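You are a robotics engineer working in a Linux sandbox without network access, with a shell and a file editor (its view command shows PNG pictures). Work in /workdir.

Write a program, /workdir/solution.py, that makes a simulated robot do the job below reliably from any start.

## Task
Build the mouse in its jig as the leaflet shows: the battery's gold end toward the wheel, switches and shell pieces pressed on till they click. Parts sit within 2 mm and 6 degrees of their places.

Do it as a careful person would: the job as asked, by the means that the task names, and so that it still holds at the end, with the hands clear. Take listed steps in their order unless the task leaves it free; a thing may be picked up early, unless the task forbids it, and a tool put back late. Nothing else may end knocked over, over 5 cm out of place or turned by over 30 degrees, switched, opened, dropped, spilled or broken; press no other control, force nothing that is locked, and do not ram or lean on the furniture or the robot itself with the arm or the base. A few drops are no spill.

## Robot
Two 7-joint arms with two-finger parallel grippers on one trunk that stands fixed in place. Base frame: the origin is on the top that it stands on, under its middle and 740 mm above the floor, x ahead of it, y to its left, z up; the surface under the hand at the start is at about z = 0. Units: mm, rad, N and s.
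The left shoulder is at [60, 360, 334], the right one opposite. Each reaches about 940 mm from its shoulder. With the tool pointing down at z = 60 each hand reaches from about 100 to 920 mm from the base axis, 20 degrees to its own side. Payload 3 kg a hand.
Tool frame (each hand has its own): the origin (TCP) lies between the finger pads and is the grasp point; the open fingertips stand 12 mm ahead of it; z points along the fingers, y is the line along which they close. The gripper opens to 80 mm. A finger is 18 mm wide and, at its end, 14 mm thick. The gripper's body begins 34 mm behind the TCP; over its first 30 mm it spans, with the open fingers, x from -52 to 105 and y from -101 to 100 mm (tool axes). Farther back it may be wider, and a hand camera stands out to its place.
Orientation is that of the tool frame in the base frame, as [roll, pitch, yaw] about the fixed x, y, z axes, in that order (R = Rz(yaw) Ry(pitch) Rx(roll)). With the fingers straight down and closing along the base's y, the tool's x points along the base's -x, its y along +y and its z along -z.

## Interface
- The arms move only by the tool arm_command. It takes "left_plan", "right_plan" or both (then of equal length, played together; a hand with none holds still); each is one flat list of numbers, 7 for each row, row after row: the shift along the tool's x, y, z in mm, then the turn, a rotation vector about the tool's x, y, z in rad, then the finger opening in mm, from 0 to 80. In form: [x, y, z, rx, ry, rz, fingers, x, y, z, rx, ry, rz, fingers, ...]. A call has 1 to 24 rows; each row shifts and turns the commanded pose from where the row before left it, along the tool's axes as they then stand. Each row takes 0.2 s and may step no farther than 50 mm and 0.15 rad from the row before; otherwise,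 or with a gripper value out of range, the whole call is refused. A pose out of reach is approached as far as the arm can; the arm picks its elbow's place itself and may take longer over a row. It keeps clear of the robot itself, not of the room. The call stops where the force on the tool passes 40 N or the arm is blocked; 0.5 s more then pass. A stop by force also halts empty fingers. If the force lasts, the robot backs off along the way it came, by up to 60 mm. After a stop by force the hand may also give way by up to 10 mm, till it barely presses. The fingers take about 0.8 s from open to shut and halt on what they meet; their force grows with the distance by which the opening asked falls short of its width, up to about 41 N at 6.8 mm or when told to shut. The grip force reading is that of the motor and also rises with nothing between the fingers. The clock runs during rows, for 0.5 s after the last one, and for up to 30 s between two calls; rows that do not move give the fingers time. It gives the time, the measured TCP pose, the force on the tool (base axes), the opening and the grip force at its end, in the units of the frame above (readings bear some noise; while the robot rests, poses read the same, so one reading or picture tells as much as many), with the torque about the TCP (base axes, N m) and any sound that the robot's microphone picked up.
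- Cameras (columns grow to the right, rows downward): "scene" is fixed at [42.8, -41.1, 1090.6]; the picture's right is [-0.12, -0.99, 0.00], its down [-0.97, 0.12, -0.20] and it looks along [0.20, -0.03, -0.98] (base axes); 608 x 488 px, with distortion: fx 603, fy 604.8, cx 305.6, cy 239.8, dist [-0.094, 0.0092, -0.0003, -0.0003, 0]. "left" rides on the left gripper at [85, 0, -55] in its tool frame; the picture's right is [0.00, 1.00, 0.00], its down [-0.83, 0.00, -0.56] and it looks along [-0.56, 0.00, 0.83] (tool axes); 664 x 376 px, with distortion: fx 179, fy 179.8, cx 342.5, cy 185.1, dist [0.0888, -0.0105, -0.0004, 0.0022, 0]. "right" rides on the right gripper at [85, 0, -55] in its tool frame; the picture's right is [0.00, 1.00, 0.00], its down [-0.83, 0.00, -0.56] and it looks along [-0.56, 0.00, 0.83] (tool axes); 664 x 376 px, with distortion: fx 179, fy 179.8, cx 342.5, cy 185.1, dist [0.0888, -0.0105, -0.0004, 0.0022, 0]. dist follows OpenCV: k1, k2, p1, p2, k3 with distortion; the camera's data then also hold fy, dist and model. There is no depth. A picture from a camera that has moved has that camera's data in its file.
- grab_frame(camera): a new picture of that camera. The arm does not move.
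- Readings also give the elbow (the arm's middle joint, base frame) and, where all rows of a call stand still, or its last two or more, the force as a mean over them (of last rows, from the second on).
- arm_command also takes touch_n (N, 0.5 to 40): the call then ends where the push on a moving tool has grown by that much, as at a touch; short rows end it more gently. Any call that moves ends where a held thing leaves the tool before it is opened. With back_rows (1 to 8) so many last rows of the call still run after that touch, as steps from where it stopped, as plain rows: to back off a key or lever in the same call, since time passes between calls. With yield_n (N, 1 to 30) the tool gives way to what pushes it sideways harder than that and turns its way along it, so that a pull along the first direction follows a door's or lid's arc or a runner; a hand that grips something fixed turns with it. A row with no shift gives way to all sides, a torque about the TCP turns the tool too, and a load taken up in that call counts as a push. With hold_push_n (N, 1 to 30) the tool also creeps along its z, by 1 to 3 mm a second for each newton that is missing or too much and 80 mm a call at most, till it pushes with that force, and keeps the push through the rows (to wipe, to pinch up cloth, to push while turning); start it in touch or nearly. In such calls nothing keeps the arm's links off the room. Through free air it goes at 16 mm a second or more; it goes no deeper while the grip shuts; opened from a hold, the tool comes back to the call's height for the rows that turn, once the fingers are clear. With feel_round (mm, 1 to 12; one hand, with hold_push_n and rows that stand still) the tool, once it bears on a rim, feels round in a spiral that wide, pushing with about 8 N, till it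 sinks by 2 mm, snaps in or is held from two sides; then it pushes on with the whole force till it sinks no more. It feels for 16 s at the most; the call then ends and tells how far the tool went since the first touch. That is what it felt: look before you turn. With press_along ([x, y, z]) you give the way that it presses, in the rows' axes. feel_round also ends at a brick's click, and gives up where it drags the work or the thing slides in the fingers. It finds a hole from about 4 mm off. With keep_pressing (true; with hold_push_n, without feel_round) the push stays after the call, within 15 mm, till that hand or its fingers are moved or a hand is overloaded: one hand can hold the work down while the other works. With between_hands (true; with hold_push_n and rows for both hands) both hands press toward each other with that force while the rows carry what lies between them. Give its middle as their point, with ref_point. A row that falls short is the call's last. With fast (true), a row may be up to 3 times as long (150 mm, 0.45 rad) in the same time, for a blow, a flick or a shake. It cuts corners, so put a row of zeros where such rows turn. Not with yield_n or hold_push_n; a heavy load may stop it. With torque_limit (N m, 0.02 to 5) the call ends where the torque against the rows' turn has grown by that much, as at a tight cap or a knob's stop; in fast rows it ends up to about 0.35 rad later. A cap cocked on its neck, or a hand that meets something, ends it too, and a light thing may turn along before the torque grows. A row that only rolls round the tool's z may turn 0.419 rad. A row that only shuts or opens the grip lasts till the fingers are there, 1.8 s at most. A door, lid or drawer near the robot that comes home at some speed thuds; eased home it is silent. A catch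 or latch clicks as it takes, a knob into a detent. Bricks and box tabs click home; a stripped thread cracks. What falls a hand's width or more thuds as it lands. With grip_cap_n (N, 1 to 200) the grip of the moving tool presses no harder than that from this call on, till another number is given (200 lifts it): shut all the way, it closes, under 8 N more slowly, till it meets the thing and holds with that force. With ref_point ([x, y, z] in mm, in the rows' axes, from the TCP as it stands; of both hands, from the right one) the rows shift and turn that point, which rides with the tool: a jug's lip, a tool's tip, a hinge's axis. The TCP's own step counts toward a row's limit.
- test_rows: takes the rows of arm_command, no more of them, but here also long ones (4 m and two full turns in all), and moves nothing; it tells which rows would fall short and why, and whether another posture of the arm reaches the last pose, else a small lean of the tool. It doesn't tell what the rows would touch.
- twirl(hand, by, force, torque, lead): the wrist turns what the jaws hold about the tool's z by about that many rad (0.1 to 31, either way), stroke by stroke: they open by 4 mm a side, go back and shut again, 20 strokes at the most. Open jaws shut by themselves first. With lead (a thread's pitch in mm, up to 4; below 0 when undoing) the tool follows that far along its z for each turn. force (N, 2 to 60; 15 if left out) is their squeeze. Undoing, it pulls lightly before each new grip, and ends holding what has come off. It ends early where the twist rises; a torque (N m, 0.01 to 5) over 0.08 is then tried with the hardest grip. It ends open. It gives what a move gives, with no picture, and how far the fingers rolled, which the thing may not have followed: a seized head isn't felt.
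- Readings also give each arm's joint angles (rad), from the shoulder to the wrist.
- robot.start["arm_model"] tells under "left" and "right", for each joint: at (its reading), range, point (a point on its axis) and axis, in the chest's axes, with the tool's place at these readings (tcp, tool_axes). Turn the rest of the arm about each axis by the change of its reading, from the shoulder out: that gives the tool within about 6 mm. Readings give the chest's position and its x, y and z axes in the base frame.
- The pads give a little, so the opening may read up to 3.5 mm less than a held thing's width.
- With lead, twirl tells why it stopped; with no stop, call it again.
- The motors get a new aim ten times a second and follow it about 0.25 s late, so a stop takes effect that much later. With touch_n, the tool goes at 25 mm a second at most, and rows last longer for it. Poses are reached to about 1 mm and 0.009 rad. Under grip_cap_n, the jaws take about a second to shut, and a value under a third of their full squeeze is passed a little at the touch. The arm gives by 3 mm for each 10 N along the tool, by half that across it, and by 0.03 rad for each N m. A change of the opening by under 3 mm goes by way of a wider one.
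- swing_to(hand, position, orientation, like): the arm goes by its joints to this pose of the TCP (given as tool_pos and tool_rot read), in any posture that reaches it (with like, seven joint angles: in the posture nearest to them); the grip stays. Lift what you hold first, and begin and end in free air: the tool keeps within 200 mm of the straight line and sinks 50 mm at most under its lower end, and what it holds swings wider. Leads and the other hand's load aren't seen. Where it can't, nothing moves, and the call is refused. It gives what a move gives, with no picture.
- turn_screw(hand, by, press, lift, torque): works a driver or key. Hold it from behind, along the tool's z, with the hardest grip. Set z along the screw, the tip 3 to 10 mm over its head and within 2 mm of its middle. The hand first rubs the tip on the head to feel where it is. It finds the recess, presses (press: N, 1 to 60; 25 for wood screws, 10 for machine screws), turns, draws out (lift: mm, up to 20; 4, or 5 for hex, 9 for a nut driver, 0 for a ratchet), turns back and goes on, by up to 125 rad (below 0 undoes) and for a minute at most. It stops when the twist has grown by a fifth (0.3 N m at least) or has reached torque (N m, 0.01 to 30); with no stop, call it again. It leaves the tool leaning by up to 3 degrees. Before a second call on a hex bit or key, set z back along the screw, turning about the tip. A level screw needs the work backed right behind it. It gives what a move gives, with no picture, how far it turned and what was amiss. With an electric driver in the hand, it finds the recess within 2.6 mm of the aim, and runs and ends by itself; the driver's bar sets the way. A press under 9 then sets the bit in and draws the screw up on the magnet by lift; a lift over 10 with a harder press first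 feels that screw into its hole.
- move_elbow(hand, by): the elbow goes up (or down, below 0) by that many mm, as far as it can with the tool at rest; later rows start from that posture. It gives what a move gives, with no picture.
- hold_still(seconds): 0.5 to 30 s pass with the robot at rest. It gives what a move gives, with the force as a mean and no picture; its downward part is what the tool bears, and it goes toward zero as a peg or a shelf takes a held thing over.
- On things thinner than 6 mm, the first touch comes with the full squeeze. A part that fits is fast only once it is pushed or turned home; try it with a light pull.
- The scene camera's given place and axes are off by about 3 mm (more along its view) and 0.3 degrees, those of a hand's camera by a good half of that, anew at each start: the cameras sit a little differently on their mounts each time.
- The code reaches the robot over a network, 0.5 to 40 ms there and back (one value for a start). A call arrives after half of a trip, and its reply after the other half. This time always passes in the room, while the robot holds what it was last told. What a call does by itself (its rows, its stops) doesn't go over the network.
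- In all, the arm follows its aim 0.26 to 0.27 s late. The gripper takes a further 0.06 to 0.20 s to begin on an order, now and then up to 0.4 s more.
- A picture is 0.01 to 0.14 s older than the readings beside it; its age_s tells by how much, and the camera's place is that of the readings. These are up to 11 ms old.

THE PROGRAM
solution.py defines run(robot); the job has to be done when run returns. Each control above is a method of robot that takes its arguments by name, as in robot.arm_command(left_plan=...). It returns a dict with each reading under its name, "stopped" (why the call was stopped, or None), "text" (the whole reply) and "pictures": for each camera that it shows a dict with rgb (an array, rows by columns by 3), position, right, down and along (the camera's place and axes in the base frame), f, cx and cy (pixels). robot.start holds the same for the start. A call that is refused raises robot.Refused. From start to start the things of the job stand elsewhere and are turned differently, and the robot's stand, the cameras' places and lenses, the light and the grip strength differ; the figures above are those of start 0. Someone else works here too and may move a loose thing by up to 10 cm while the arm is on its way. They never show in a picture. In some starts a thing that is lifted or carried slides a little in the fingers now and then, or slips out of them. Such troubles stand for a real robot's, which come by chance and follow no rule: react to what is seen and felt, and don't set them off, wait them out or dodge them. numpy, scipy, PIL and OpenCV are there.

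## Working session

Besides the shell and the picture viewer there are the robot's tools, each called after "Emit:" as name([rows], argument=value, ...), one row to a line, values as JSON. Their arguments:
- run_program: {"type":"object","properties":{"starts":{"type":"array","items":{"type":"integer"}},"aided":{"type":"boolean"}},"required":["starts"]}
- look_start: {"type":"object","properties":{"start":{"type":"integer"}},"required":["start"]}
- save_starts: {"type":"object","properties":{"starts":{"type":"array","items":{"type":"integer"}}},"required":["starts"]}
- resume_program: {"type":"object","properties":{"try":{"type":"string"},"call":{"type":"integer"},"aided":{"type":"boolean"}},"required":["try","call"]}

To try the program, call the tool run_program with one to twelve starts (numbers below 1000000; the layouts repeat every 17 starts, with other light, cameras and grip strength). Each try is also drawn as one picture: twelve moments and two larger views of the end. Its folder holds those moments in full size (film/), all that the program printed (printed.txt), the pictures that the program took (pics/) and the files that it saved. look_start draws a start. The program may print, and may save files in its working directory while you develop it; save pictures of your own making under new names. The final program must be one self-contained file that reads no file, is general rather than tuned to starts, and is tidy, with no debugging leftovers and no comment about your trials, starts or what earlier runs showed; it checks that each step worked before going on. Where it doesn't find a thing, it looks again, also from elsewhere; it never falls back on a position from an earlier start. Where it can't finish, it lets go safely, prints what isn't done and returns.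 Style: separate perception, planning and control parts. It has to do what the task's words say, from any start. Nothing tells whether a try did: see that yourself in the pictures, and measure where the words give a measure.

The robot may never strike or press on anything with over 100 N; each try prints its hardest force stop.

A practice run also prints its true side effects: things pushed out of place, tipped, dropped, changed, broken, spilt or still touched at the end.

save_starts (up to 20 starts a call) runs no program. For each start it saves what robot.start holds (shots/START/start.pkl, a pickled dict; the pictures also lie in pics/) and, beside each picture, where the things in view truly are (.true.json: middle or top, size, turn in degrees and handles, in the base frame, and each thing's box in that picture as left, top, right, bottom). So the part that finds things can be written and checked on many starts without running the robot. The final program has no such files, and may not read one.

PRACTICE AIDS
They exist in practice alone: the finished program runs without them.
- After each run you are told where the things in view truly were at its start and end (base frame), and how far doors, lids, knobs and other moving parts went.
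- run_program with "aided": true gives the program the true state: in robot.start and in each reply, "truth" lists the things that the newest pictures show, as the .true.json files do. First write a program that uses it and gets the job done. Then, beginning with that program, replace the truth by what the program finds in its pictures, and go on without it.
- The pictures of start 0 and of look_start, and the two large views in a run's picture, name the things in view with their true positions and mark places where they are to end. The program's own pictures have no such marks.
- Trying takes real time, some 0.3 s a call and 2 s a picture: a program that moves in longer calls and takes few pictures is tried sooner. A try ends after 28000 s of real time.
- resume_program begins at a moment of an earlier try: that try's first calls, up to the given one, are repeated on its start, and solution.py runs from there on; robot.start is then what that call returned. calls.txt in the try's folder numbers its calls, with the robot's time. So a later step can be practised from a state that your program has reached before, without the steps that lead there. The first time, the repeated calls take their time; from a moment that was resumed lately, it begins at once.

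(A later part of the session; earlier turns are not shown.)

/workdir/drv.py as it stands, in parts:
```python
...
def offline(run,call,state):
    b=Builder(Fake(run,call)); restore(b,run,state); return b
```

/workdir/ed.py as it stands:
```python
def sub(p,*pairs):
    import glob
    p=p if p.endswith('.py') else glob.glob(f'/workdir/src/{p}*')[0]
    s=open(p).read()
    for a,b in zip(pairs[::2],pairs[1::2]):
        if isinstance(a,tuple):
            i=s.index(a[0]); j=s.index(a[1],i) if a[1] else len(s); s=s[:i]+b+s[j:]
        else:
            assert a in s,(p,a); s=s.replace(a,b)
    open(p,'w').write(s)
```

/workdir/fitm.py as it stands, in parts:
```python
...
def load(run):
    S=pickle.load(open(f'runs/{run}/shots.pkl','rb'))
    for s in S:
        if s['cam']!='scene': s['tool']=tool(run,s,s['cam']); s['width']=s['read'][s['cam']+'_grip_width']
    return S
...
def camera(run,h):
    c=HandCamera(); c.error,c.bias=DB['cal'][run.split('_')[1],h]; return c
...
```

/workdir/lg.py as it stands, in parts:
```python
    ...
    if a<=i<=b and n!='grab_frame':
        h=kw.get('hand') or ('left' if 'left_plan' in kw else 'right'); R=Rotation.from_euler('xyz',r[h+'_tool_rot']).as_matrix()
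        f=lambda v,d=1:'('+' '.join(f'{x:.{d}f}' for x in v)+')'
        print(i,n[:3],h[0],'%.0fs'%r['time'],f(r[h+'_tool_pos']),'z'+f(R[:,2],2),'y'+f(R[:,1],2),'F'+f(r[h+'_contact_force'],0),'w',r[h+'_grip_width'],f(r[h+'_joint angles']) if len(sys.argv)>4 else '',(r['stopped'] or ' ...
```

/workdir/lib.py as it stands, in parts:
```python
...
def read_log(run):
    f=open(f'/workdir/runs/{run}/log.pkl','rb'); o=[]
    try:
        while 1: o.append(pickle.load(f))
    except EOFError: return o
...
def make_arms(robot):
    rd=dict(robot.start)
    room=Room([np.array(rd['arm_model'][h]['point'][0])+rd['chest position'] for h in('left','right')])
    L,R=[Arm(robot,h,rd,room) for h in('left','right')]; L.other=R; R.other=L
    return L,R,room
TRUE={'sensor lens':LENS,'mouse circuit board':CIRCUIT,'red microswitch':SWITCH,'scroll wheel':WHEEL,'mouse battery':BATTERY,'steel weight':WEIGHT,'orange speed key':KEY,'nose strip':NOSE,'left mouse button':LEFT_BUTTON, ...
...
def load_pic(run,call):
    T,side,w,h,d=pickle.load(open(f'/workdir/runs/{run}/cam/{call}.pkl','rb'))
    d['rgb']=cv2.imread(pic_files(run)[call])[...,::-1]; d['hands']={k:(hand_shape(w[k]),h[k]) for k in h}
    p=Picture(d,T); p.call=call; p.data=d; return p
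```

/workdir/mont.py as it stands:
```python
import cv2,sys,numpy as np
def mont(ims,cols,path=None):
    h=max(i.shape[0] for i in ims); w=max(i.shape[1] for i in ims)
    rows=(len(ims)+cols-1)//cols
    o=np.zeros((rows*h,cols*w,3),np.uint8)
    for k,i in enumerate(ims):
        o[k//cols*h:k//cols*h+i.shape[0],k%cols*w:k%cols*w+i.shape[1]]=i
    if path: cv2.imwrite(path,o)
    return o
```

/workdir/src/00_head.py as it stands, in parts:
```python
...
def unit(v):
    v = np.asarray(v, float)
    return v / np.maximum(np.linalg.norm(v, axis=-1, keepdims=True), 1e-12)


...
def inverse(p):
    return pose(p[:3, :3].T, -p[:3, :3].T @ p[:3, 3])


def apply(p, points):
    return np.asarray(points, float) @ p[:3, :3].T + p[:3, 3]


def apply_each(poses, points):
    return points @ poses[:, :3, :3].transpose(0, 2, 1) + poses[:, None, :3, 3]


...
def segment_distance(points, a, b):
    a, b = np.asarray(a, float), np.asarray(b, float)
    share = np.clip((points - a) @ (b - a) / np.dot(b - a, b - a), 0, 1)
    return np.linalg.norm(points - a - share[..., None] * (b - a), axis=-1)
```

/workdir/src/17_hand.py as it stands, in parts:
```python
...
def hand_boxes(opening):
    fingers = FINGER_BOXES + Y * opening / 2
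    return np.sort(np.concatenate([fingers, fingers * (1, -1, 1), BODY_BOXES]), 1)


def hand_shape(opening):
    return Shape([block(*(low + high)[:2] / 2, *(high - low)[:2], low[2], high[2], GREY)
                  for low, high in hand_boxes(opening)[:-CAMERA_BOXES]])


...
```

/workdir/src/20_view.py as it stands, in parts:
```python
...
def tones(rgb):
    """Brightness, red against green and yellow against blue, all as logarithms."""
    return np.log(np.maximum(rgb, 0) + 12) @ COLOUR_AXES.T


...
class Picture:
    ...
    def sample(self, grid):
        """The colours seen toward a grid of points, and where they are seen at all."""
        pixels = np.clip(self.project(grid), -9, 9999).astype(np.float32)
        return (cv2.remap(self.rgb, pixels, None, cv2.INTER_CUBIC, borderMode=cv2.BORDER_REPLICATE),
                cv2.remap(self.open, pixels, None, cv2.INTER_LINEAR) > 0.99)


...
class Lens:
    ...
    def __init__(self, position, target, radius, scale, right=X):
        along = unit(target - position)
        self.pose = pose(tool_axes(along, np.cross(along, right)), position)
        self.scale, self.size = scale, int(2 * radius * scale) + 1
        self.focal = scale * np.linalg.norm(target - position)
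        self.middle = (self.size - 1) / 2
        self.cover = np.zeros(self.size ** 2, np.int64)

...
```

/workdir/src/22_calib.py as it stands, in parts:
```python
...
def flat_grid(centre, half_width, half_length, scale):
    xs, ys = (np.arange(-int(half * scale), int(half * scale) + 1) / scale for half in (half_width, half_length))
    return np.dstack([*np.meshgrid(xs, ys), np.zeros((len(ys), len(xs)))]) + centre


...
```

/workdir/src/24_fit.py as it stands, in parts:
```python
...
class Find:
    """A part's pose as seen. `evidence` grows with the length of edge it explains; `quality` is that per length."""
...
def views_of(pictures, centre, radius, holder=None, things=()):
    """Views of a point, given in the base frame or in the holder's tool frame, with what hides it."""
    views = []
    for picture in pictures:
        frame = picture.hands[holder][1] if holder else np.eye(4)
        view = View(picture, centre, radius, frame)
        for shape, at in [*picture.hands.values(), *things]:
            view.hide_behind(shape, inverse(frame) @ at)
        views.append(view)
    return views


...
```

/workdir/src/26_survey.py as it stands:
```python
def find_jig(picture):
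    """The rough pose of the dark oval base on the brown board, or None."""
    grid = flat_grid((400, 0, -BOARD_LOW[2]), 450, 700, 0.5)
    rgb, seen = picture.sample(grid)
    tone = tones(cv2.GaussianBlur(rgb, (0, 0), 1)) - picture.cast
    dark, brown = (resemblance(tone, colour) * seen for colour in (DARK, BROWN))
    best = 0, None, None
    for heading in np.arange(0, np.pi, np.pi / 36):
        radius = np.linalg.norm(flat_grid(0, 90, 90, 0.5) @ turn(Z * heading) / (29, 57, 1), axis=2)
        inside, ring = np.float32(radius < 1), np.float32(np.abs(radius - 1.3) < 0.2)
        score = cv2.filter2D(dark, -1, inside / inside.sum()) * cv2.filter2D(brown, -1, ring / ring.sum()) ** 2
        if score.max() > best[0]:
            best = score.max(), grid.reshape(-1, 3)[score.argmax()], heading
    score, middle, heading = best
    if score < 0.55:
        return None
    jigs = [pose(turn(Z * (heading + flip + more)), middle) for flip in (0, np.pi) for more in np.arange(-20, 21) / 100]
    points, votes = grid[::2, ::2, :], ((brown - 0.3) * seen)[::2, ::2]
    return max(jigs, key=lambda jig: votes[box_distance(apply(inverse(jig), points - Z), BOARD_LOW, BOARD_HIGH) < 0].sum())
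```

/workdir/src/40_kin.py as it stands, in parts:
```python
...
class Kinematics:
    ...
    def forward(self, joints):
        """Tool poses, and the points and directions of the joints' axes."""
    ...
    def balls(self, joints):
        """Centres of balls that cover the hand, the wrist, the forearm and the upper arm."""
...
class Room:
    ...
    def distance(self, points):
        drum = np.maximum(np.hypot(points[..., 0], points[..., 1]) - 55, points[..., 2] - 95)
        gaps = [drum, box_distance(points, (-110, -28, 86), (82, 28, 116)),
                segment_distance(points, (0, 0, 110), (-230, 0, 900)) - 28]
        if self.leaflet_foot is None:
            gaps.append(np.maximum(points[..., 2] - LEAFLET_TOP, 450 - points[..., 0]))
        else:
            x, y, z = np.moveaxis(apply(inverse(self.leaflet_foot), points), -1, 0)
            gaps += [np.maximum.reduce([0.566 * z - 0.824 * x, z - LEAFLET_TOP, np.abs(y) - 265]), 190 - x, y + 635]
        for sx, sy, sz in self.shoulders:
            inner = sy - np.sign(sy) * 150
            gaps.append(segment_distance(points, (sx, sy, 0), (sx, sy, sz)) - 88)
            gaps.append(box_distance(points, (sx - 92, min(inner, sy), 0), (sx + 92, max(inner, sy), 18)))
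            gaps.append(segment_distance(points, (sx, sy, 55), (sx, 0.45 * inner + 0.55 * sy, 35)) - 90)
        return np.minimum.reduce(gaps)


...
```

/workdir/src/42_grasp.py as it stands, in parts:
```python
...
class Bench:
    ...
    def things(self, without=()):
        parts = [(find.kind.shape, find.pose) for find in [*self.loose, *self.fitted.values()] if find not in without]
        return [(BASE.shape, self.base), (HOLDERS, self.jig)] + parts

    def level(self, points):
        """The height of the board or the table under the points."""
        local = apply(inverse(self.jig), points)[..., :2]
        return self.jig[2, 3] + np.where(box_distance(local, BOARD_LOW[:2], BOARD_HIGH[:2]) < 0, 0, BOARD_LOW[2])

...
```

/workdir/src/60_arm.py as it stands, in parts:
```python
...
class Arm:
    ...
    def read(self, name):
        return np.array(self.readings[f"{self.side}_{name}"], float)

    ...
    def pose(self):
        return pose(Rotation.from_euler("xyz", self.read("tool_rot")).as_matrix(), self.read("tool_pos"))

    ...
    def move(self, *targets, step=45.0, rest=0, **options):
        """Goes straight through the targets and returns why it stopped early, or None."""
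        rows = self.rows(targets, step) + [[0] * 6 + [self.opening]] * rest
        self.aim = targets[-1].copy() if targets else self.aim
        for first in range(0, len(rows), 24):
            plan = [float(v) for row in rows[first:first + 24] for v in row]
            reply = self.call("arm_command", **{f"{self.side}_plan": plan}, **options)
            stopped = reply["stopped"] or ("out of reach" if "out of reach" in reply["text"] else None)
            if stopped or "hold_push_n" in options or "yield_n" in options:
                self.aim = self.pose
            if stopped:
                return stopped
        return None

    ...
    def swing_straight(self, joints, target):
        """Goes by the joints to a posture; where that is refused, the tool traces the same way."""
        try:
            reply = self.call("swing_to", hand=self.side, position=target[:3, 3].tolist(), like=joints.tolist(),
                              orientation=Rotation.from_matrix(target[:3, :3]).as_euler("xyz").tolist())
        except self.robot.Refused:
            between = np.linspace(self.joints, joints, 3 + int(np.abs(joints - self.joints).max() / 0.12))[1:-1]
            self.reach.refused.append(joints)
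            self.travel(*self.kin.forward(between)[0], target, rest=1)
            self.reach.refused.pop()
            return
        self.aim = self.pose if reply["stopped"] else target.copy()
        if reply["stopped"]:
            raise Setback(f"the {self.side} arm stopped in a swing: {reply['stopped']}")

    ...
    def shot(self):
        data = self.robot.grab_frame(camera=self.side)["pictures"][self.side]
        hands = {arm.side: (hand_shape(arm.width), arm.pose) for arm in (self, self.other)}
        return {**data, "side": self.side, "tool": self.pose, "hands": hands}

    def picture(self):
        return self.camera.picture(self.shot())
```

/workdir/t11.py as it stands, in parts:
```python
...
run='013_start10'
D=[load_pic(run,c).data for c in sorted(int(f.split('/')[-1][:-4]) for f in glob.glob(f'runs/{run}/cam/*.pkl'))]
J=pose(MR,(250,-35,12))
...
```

```bash
cd /workdir && cat >> src/26_survey.py <<'E'


def running_median(image, axis, length=21, step=6):
    """The median over a long stretch along one axis of a map."""
    coarse = np.take(image, np.arange(step // 2, image.shape[axis], step), axis)
    coarse = ndimage.median_filter(coarse, np.where(np.arange(3) == axis, length, 1), mode="mirror")
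    return cv2.resize(coarse, image.shape[1::-1])


class GroundMap:
    """A picture laid flat on the board and the table, a millimetre to the pixel, with what stands out from them."""

    def __init__(self, picture, bench):
        self.jig, self.camera = bench.jig, picture.pose[:3, 3]
        half = 6 * int(0.25 * self.camera[2])
        self.corner = np.round(apply(inverse(self.jig), self.camera)[:2]) - half
        steps = np.arange(2 * half)
        self.grid = apply(self.jig, np.dstack([*np.meshgrid(steps, steps), np.zeros((2 * half,) * 2)]) + (*self.corner, 0))
        self.grid[..., 2] = bench.level(self.grid)
        self.picture = picture
        rgb, seen = picture.sample(self.grid)
        coarse = self.grid[3::6, 3::6]
        rays = coarse[:, :, None] + (self.camera - coarse)[:, :, None] * np.linspace(0.03, 0.9, 30)[:, None]
        hidden = (bench.room.distance(rays[:, :, ::3]) < 0).any(2) | (unit(self.camera - coarse)[..., 2] < 0.55)
        self.seen = seen & (cv2.resize(np.float32(hidden), seen.shape) < 0.3)
        self.tone = tones(cv2.GaussianBlur(rgb, (0, 0), 0.7)) - picture.cast
        self.rgb = rgb
        backgrounds = [running_median(self.tone, axis) for axis in (0, 1)]
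        self.odd = np.min([np.linalg.norm((self.tone - background) * (1, 2.5, 2.5), axis=2) for background in backgrounds], 0)
E
cat > sv.py <<'E'
from drv import *
import glob,lib
RUNS=sorted((r.split('/')[-1] for r in glob.glob('/workdir/runs/02[78]_*')),key=lambda r:int(r.split('start')[1]))
def setup(run):
    info=pickle.load(open(f'/workdir/runs/{run}/info.pkl','rb')); return offline(run,info['state'],info['state']),info
E
cat > t.py <<'E'
from sv import *
run=RUNS[0]; b,info=setup(run); T=[]
for c in info['over'][:6]:
    p=load_pic(run,c); t=time.time(); g=GroundMap(p,b.bench); print(time.time()-t,g.rgb.shape)
    a=np.clip(g.rgb*np.where(g.seen,1,.5)[...,None],0,255).astype(np.uint8)[::-1,:,::-1]
    o=cv2.applyColorMap(np.uint8(np.clip(g.odd*g.seen*400,0,255)),cv2.COLORMAP_INFERNO)[::-1]
    T+=[cv2.resize(x,(400,400),interpolation=cv2.INTER_AREA) for x in(a,o)]
mont(T,4,'v/a.jpg')
E
python t.py
```

```text
0.2271289825439453 (540, 540, 3)
0.19282793998718262 (576, 576, 3)
0.1773543357849121 (576, 576, 3)
0.15087580680847168 (528, 528, 3)
0.17322921752929688 (576, 576, 3)
0.15658140182495117 (552, 552, 3)
```

View /workdir/v/a.jpg

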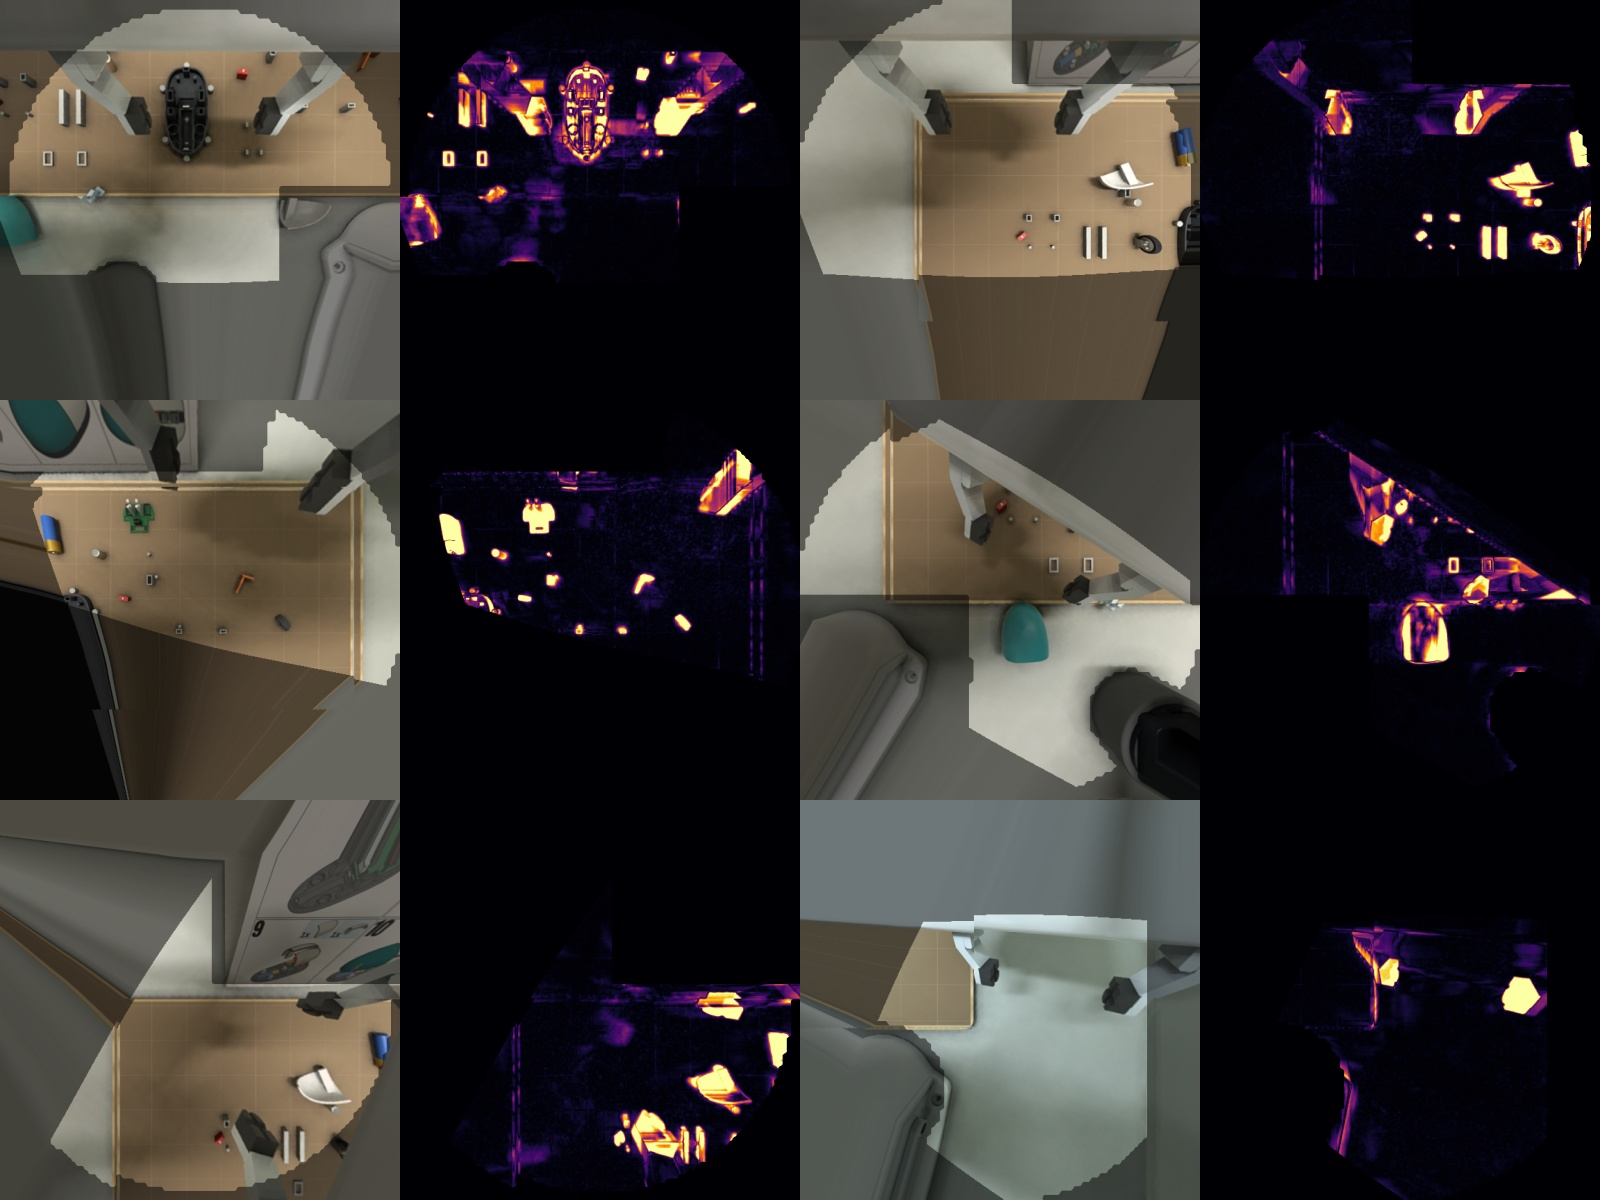

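```bash
cd /workdir && cat > t.py <<'E'
from sv import *
for i in (0,1,2,3,17,18,20,33,35):
    s=pickle.load(open(f'shots/{i}/start.pkl','rb')); m=s['arm_model']
    print(i,s['chest position'],[(m[h]['point'][0],round(np.degrees(np.arctan2(m[h]['axis'][1][1],m[h]['axis'][1][0])-m[h]['at'][0]*m[h]['axis'][0][2])-90,1)) for h in m if h in('left','right')])
T=[]
for tgt in ((130,-280,0),(130,280,0),(30,-30,0),(0,-250,0),(0,250,0),(150,-420,0)):
    best=[]
    for run in RUNS:
        for f in glob.glob(f'runs/{run}/cam/*.pkl'):
            P=pickle.load(open(f,'rb'))[0]; l=apply(inverse(P),tgt)
            if l[2]>0 and -1<l[1]/l[2]<0.1: best.append((np.linalg.norm((P[:3,3]-tgt)[:2])/P[2,3],run,int(f.split('/')[-1][:-4])))
    _,run,c=min(best); p=load_pic(run,c); print(run,c,p.pose[:3,3])
    g=flat_grid(np.add(tgt,(0,0,0)),125,125,2); rgb,seen=p.sample(g); im=np.uint8(np.clip(rgb*seen[...,None],0,255))[...,::-1].copy()
    for v in range(-600,600,50):
        u=int((v-tgt[0]+125)*2); cv2.line(im,(u,0),(u,500),(0,200,255)); cv2.putText(im,f'x{v}',(u+2,12),0,.4,(0,0,255))
        u=int((v-tgt[1]+125)*2); cv2.line(im,(0,u),(500,u),(0,200,255)); cv2.putText(im,f'y{v}',(2,u-2),0,.4,(0,0,255))
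    T.append(im[:500,:500])
mont(T,3,'v/a.jpg')
E
python t.py
```

```text
0 [-0.0, 0.0, 334.0] [([60.0, 360.0, 0.0], np.float64(-0.0)), ([60.0, -360.0, 0.0], np.float64(-0.0))]
1 [-0.2, 0.0, 333.8] [([60.0, 360.0, 0.0], np.float64(-0.0)), ([60.0, -360.0, 0.0], np.float64(0.0))]
2 [-0.0, 0.1, 334.0] [([60.0, 360.0, 0.0], np.float64(-0.0)), ([60.0, -360.0, 0.0], np.float64(0.0))]
3 [-0.1, -0.0, 334.0] [([60.0, 360.0, 0.0], np.float64(0.0)), ([60.0, -360.0, 0.0], np.float64(-0.0))]
17 [-0.0, -0.1, 334.0] [([60.0, 360.0, 0.0], np.float64(0.0)), ([60.0, -360.0, 0.0], np.float64(-0.0))]
18 [-0.0, -0.0, 333.9] [([60.0, 360.0, 0.0], np.float64(0.0)), ([60.0, -360.0, 0.0], np.float64(0.0))]
20 [0.0, 0.1, 334.0] [([60.0, 360.0, 0.0], np.float64(0.0)), ([60.0, -360.0, 0.0], np.float64(0.0))]
33 [0.2, -0.1, 334.1] [([60.0, 360.0, 0.0], np.float64(-0.0)), ([60.0, -360.0, 0.0], np.float64(0.0))]
35 [0.0, -0.1, 334.0] [([60.0, 360.0, 0.0], np.float64(-0.0)), ([60.0, -360.0, 0.0], np.float64(-0.0))]
027_start23 80 [ 163.98 -263.98  142.59]
028_start33 135 [151.38 237.94 148.91]
028_start30 60 [ 16.35 -92.82 181.24]
028_start33 61 [  63.45 -125.88  180.14]
028_start20 70 [ 17.02 229.73 178.74]
028_start30 63 [ 181.12 -440.84  173.39]
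```

View /workdir/v/a.jpg

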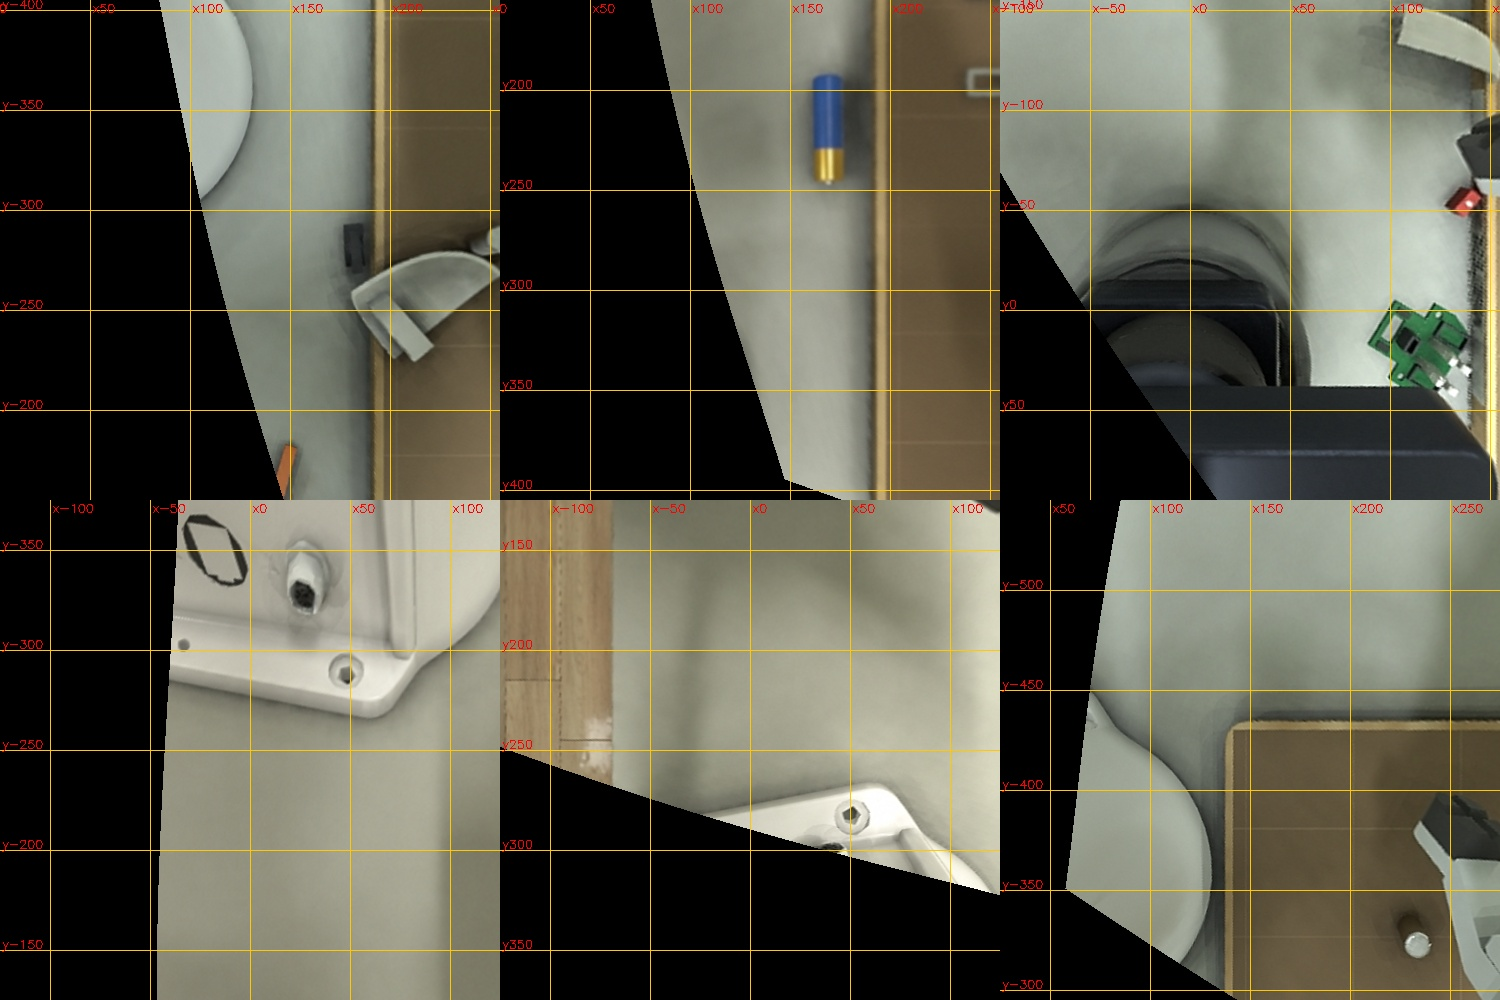

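```bash
cd /workdir && python - <<'E'
from ed import sub
sub('40',("        for sx, sy, sz in self.shoulders:","        return np.minimum.reduce(gaps)"),
'''        for shoulder in self.shoulders:
            x, y, z = np.moveaxis(points - shoulder * (1, 1, 0), -1, 0)
            y, taper = np.abs(y), 0.2 * np.clip(z - 14, 0, 170)
            foot = np.maximum.reduce([y - 95 + taper, 0.66 * x + 0.75 * y - 76 + taper / 2, x - 72, -160 - x, z - 145])
            gaps += [foot, segment_distance(points, shoulder * (1, 1, 0), shoulder) - 62,
                     segment_distance(points, shoulder - 70 * Z, shoulder) - 88]
''')
E
cat > t.py <<'E'
from sv import *
import re
rows=[]
for run in RUNS:
    b,info=setup(run); L=read_log(run); f=f'runs/{run}/out.txt'
    txt=open(f if os.path.exists(f) else f'runs/{run}/printed.txt').read(); ref={int(n) for n in re.findall(r'REFUSED (\d+)',txt)}
    for i,(n,kw,r,t) in enumerate(L):
        if n=='swing_to' or i in ref:
            h=kw.get('hand') or ('left' if 'left_plan' in kw else 'right'); arm=b.arms[h=='right']
            j=i
            while i in ref and L[j+1][0]=='arm_command': j+=1
            r=L[j][2]
            q=np.array(r[h+'_joint angles']); q0=np.array(next(L[k][2] for k in range(i-1,-1,-1) if h+'_joint angles' in L[k][2])[h+'_joint angles']); o=arm.other.kin.balls(np.array(r[arm.other.side+'_joint angles']))[0]
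            Q=np.linspace(q0,q,15); B=arm.kin.balls(Q); R=arm.kin.radii
            g=(b.bench.room.distance(B)-R)[:,:-3]; bt=(np.linalg.norm(B[:,:,None]-o,axis=-1)-R[:,None]-R)
            tool=arm.kin.forward(Q)[0]; hg=b.bench.room.distance(apply_each(tool,BODY_MARKS)).min(1)
            rows.append((i in ref,run[-2:],i,h,np.array(r[h+'_tool_pos']).round(),round(hg[-1]),round(g[-1].min()),g[-1].argmin(),round(g.min()),round(bt[-1].min()),np.unravel_index(bt[-1].argmin(),bt[-1].shape),round(bt.min()),'OOR' if 'out of reach' in r['text'] else ''))
P=lambda r:print(*[str(x).replace('np.int64','') for x in r])
for r in rows:
    if r[0]: P(r)
ok=[r for r in rows if not r[0]]
for k in(5,6,9):
    for r in sorted(ok,key=lambda r:r[k])[:5]: P(r)
E
python t.py
```

```text
True 17 68 left [  36. -139.  111.] 28 34 13 34 86 ((12), (19)) 86 
True 17 88 left [ 180. -178.   79.] 41 44 4 31 145 ((12), (4)) 145 
True 18 10 left [300. 119. 103.] 107 69 14 69 387 ((12), (19)) 310 
True 20 82 left [ 289. -392.   70.] 59 55 13 52 43 ((12), (5)) 43 
True 20 97 left [ 225. -259.   78.] 60 68 0 68 171 ((12), (4)) 163 
True 21 67 left [  35. -136.  110.] 26 33 5 15 88 ((12), (19)) 88 
True 21 159 right [ 85. 124.  83.] 38 31 7 31 161 ((12), (19)) 134 
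True 22 28 right [ 299. -137.  102.] 113 34 14 34 403 ((12), (19)) 403 
True 23 28 right [ 297. -139.  104.] 113 31 14 31 404 ((12), (19)) 404 
True 23 75 left [ 220. -302.   85.] 58 59 7 50 122 ((12), (4)) 106 
True 23 78 left [ 238. -286.   74.] 50 54 5 36 94 ((12), (4)) 92 
True 23 86 left [ 205. -283.  120.] 55 58 7 30 86 ((12), (4)) 86 
True 24 28 right [ 298. -139.  104.] 114 31 14 31 405 ((12), (19)) 405 
True 24 99 left [ 212. -251.  120.] 83 78 7 78 136 ((12), (4)) 136 
True 25 28 right [ 298. -139.  103.] 113 32 14 32 404 ((12), (19)) 404 
True 25 62 left [ 332. -306.  109.] 111 117 5 76 12 ((12), (4)) 12 OOR
True 25 69 right [ 50. 134. 115.] 43 39 8 28 135 ((12), (19)) 135 
True 26 28 right [ 298. -140.  104.] 113 31 14 31 405 ((12), (19)) 405 
True 26 79 left [ 181. -277.   87.] 46 46 9 46 110 ((12), (4)) 95 
True 29 28 right [ 299. -140.  105.] 115 31 14 31 404 ((12), (19)) 404 
True 30 61 left [ 241. -446.   90.] 42 40 13 40 46 ((12), (9)) 36 
True 30 63 left [ 399. -332.  128.] 82 82 5 40 -5 ((12), (4)) -6 OOR
True 30 64 left [ 399. -332.  128.] 82 82 5 82 -5 ((12), (4)) -5 OOR
True 31 68 left [  36. -138.  112.] 27 34 5 34 86 ((12), (19)) 86 
True 31 80 left [ 285. -326.  132.] 61 75 5 70 43 ((12), (4)) 41 
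True 32 61 left [ 242. -447.   90.] 44 44 13 39 44 ((12), (9)) 39 
True 32 93 left [ 42. -94. 100.] 36 21 8 21 110 ((12), (19)) 110 OOR
False 19 71 right [ 100. -534.   85.] 6 18 12 18 562 ((17), (16)) 345 
False 24 69 right [ 32. 148.  99.] 16 27 0 25 158 ((12), (19)) 158 
False 24 130 left [148.  14.  76.] 20 14 5 14 282 ((12), (19)) 282 
False 31 73 right [ -86. -424.  146.] 20 6 9 6 495 ((17), (16)) 348 
False 31 75 right [  35. -509.  297.] 20 22 4 6 328 ((16), (17)) 328 
False 31 73 right [ -86. -424.  146.] 20 6 9 6 495 ((17), (16)) 348 
False 28 99 left [121. -34.  90.] 43 13 8 13 260 ((13), (19)) 240 
False 24 130 left [148.  14.  76.] 20 14 5 14 282 ((12), (19)) 282 
False 19 71 right [ 100. -534.   85.] 6 18 12 18 562 ((17), (16)) 345 
False 28 96 left [108. -81.  84.] 26 20 5 20 166 ((12), (19)) 166 
False 32 64 left [ 392. -342.  120.] 103 102 5 27 2 ((12), (4)) 2 
False 19 52 left [ 401. -335.  118.] 136 136 7 125 11 ((12), (4)) 11 
False 19 59 left [ 255. -392.  109.] 55 63 5 53 11 ((12), (9)) 11 
False 25 74 left [ 463. -322.  120.] 85 84 5 71 11 ((12), (4)) 11 
False 20 59 left [ 256. -392.  109.] 55 63 5 54 12 ((12), (9)) 12 
```

```bash
cd /workdir && python - <<'E'
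from ed import sub
sub('26',("def running_median",None),'''def running_median(image, seen, length=25, step=6):
    """The median of what is seen over a long stretch of each row."""
    coarse, hidden = image[:, step // 2::step], ~seen[:, step // 2::step, None]
    coarse = np.where(hidden, np.float32(hidden.cumsum(1) % 2 * 18 - 9), coarse)
    return np.repeat(ndimage.median_filter(coarse, (1, length, 1), mode="mirror"), step, 1)


def disc(radius):
    return cv2.getStructuringElement(cv2.MORPH_ELLIPSE, (2 * radius + 1,) * 2)


def crosses_boxes(start, ends, boxes):
    """Whether the straight ways from one point to many pass through any of the boxes."""
    shares = (boxes - start) / (ends - start + 1e-9)[..., None, None, :]
    return (np.maximum(shares.min(-2).max(-1), 0) < np.minimum(shares.max(-2).min(-1), 1)).any(-1)


@dataclass(eq=False)
class Spot:
    """A patch that stands out from the ground: its points on the map, its middle in space, and how much it stands out."""
    points: np.ndarray
    place: np.ndarray
    weight: float
    tones: np.ndarray


class GroundMap:
    """A picture laid flat at the board's height, a millimetre to the pixel, with what stands out in it."""

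    def __init__(self, picture, bench):
        self.bench, self.camera = bench, picture.pose[:3, 3]
        half = 6 * int(0.24 * self.camera[2])
        self.frame = bench.jig @ pose(None, (apply(inverse(bench.jig), self.camera) - half) * (1, 1, 0))
        self.grid = apply(self.frame, np.dstack([*np.meshgrid(*[np.arange(2 * half)] * 2), np.zeros((2 * half,) * 2)]))
        rgb, seen = picture.sample(self.grid)
        coarse = self.grid[3::6, 3::6]
        rays = coarse[:, :, None] + (self.camera - coarse)[:, :, None] * np.linspace(-0.06, 0.9, 13)[:, None]
        hidden = (bench.room.distance(rays) < 5).any(2) | (coarse[..., 0] < TABLE_EDGE)
        for opening, at in picture.hands.values():
            boxes = hand_boxes(opening)[:-CAMERA_BOXES] + np.array([(-2,), (2,)])
            hidden |= crosses_boxes(apply(inverse(at), self.camera), apply(inverse(at), coarse), boxes)
        seen &= cv2.resize(np.float32(hidden), seen.shape) < 0.3
        self.tone = tones(cv2.GaussianBlur(rgb, (0, 0), 0.7)) - picture.cast
        bare = seen & ~self.covered(bench.things(), 0)
        grounds = running_median(self.tone, bare), running_median(self.tone.swapaxes(0, 1), bare.T).swapaxes(0, 1)
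        changes = [(self.tone - ground) * np.float32((1, 2.5, 2.5)) for ground in grounds]
        for change in changes:
            change[..., 0] -= np.clip(change[..., 0], -SHADE, 0)
        self.oddness = np.linalg.norm(changes, axis=-1).min(0)
        self.seen = seen & (self.oddness < 6) & (unit(self.camera - self.grid)[..., 2] > 0.57)

    def pixels(self, points):
        flat = self.camera + (points - self.camera) * (self.camera[2] - self.frame[2, 3]) / (self.camera[2] - points[..., 2:])
        return tuple(np.clip(np.round(apply(inverse(self.frame), flat)[..., 1::-1]), 0, len(self.grid) - 1).astype(int).T)

    def covered(self, things, margin):
        mask = np.zeros(self.grid.shape[:2], np.uint8)
        for shape, at in things:
            mask[self.pixels(apply(at, shape.skin))] = 1
        return cv2.dilate(mask, disc(1 + margin)) > 0

    def shows(self, points, margin=10):
        return cv2.erode(np.uint8(self.seen), disc(margin))[self.pixels(points)] > 0

    def spots(self):
        """The patches that none of the known things explains, the strongest first."""
        oddness = self.oddness * (self.seen & ~self.covered(self.bench.things(), 2))
        mask = cv2.morphologyEx(np.uint8(oddness > 0.16), cv2.MORPH_OPEN, np.ones((2, 2)))
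        labels, found = ndimage.label(cv2.dilate(mask, disc(2)))[0] * mask, []
        for pixels in ndimage.value_indices(labels, ignore_value=0).values():
            weights, points = np.minimum(oddness[pixels] - 0.12, 0.6), self.grid[pixels]
            middle = weights @ points / weights.sum()
            rise = self.bench.level(middle) + np.clip(0.25 * np.sqrt(len(points)), 4, 14) - middle[2]
            place = middle + (self.camera - middle) * rise / (self.camera[2] - middle[2])
            found.append(Spot(points, place, weights.sum(), self.tone[pixels]))
        return sorted((spot for spot in found if spot.weight > 3), key=lambda spot: -spot.weight)
''',"def find_jig(picture):","SHADE = 0.25\nTABLE_EDGE = -55.0\n\n\ndef find_jig(picture):")
sub('60',"(hand_shape(arm.width), arm.pose)","(arm.width, arm.pose)")
sub('24',"        for shape, at in [*picture.hands.values(), *things]:","        for shape, at in [*((hand_shape(opening), at) for opening, at in picture.hands.values()), *things]:")
sub('lib.py',"(hand_shape(w[k]),h[k])","(w[k],h[k])")
E
cat > t.py <<'E'
from sv import *
from multiprocessing import Pool
def job(run):
    b,info=setup(run); out=[]; tr=[t for t,_ in info['close']]; C=np.array([t['centre'] for t in tr])
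    for c in info['over']+[cs[0] for _,cs in info['close']]:
        p=load_pic(run,c); g=GroundMap(p,b.bench); S=g.spots()
        def crop(pt,label):
            im=np.uint8(np.clip(p.sample(flat_grid(pt,30,30,2))[0]*1.2,0,255))[:120,:120,::-1].copy(); cv2.putText(im,label,(1,10),0,.35,(0,0,255)); return im
        for t,ok in zip(tr,g.shows(C)):
            k=TRUE[t['name']]
            if ok:
                m=[s for s in S if np.linalg.norm((s.place-t['centre'])[:2])<k.shape.radius+3]
                w=max([s.weight for s in m],default=0); out.append(('T',k.name,w,np.linalg.norm((m[0].place-t['centre'])[:2]) if m else 0,crop(np.array(t['centre']),f'{run[-2:]} {c} {k.name[:6]} {w:.0f}')))
        for s in S:
            if all(np.linalg.norm((s.place-t['centre'])[:2])>TRUE[t['name']].shape.radius+12 for t in tr): out.append(('F','',s.weight,0,crop(s.place,f'{run[-2:]} {c} {s.weight:.0f}')))
    return out
R=sum(Pool(2).map(job,RUNS),[])
for k in KINDS:
    w=np.array([r[2:4] for r in R if r[1]==k.name]); print(k.name,len(w),np.percentile(w[:,0],[0,5,20,50,100]).round(),np.percentile(w[:,1],[50,90,100]).round(1))
F=sorted([r for r in R if r[0]=='F'],key=lambda r:-r[2]); print(len(F),[sum(r[2]>x for r in F) for x in(5,10,20,40)])
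Tm=sorted([r for r in R if r[0]=='T'],key=lambda r:r[2])
mont([r[4] for r in Tm[:24]]+[r[4] for r in F[:144:2]],12,'v/a.jpg')
E
time python t.py
```

```text
lens 68 [ 36.  43. 152. 188. 297.] [ 0.5  0.9 12.6]
circuit board 69 [  0.   2. 525. 820. 982.] [ 6.2 12.7 25.6]
switch 125 [  0.  53.  70.  96. 154.] [0.8 1.6 4.8]
wheel 66 [ 0.  0.  0.  7. 36.] [11.5 13.5 15. ]
battery 71 [ 334.  426.  502.  567. 1063.] [ 2.7  5.8 13.6]
weight 143 [  0.   0.   6.  71. 359.] [ 4.  8. 11.]
speed key 71 [  0. 100. 139. 190. 278.] [5.  6.9 9.5]
nose strip 81 [  0.   0.  61. 141. 218.] [1.6 3.  7.2]
left button 64 [   0.   12.  394.  951. 1987.] [ 4.5 18.2 34.5]
right button 62 [   0.    8.   34.  425. 1987.] [10.9 23.1 29.6]
palm cover 50 [ 677.  783. 1100. 1662. 2432.] [ 8.  13.9 21.6]
213 [np.int64(151), np.int64(87), np.int64(49), np.int64(25)]
real	0m26.201s
user	0m48.838s
sys	0m1.308s
```

View /workdir/v/a.jpg

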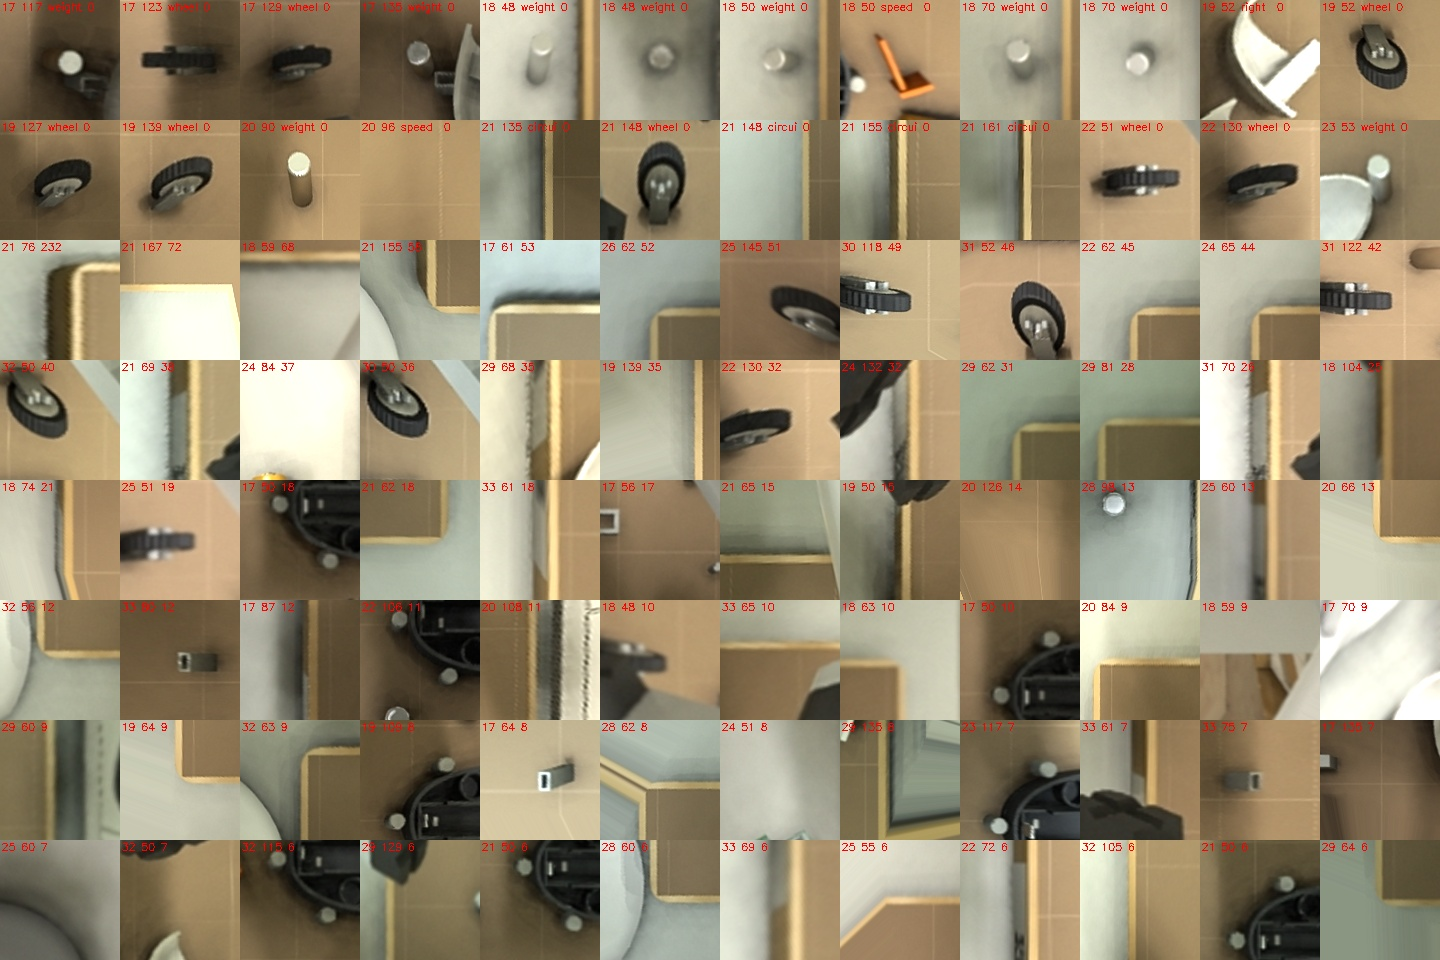

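```bash
cd /workdir && python - <<'E'
from ed import sub
sub('26',("        changes = [(self.tone","        self.seen = seen &"),'''        changes = [np.where(seen[..., None] & (np.abs(ground) < 8), self.tone - ground, 0) for ground in grounds]
        self.oddness = np.minimum(*map(oddness, changes))
''',"seen & (self.oddness < 6) & (unit","seen & (unit",
"def disc(radius):",'''def oddness(change):
    """How much a change of tone stands out; soft shadows count for little."""
    light, tint = change[..., 0], np.linalg.norm(change[..., 1:], axis=-1)
    sharp = np.sqrt(cv2.GaussianBlur(np.square(light - cv2.GaussianBlur(light, (0, 0), 2.5)), (0, 0), 1.2))
    return np.maximum(np.hypot(light - np.clip(light, -SHADE, 0), 2.5 * tint), np.minimum(3.5 * sharp, 0.25))


def disc(radius):''',
"            found.append(Spot(points, place, weights.sum(), self.tone[pixels]))",
'''            at_corner = (np.abs(apply(inverse(self.bench.jig), middle) - (BOARD_LOW, BOARD_HIGH)).min(0) < 20).all()
            found.append(Spot(points, place, weights.sum() * (0.1 if at_corner else 1), self.tone[pixels]))''',
"self.covered(self.bench.things(), 2)","self.covered(self.bench.things(), 3)")
sub('t.py',"b,info=setup(run); out=[]; tr=[t for t,_ in info['close']];","b,info=setup(run); out=[]; b.bench.loose=[Find(WHEEL,b.bench.jig@WHEEL_STAND)]; tr=[t for t,_ in info['close'] if 'wheel' not in t['name']];",
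"if np.linalg.norm((s.place-t['centre'])[:2])<k.shape.radius+3]","if np.linalg.norm(s.points-g.grid[g.pixels(np.array(t['centre']))],axis=1).min()<k.shape.radius*.6+2]")
E
time python t.py
```

```text
lens 68 [  48.   64.  200.  227. 1532.] [ 0.8 14.7 97.7]
circuit board 69 [   0.    7.  653.  869. 1029.] [ 6.9 15.1 25.7]
switch 125 [  44.   63.   85.  111. 2220.] [ 0.7  2.8 54.2]Traceback (most recent call last):
  File "/workdir/t.py", line 19, in <module>
    w=np.array([r[2:4] for r in R if r[1]==k.name]); print(k.name,len(w),np.percentile(w[:,0],[0,5,20,50,100]).round(),np.percentile(w[:,1],[50,90,100]).round(1))
                                                                                       ~^^^^^
IndexError: too many indices for array: array is 1-dimensional, but 2 were indexed

real	0m26.991s
user	0m51.930s
sys	0m1.022s
```

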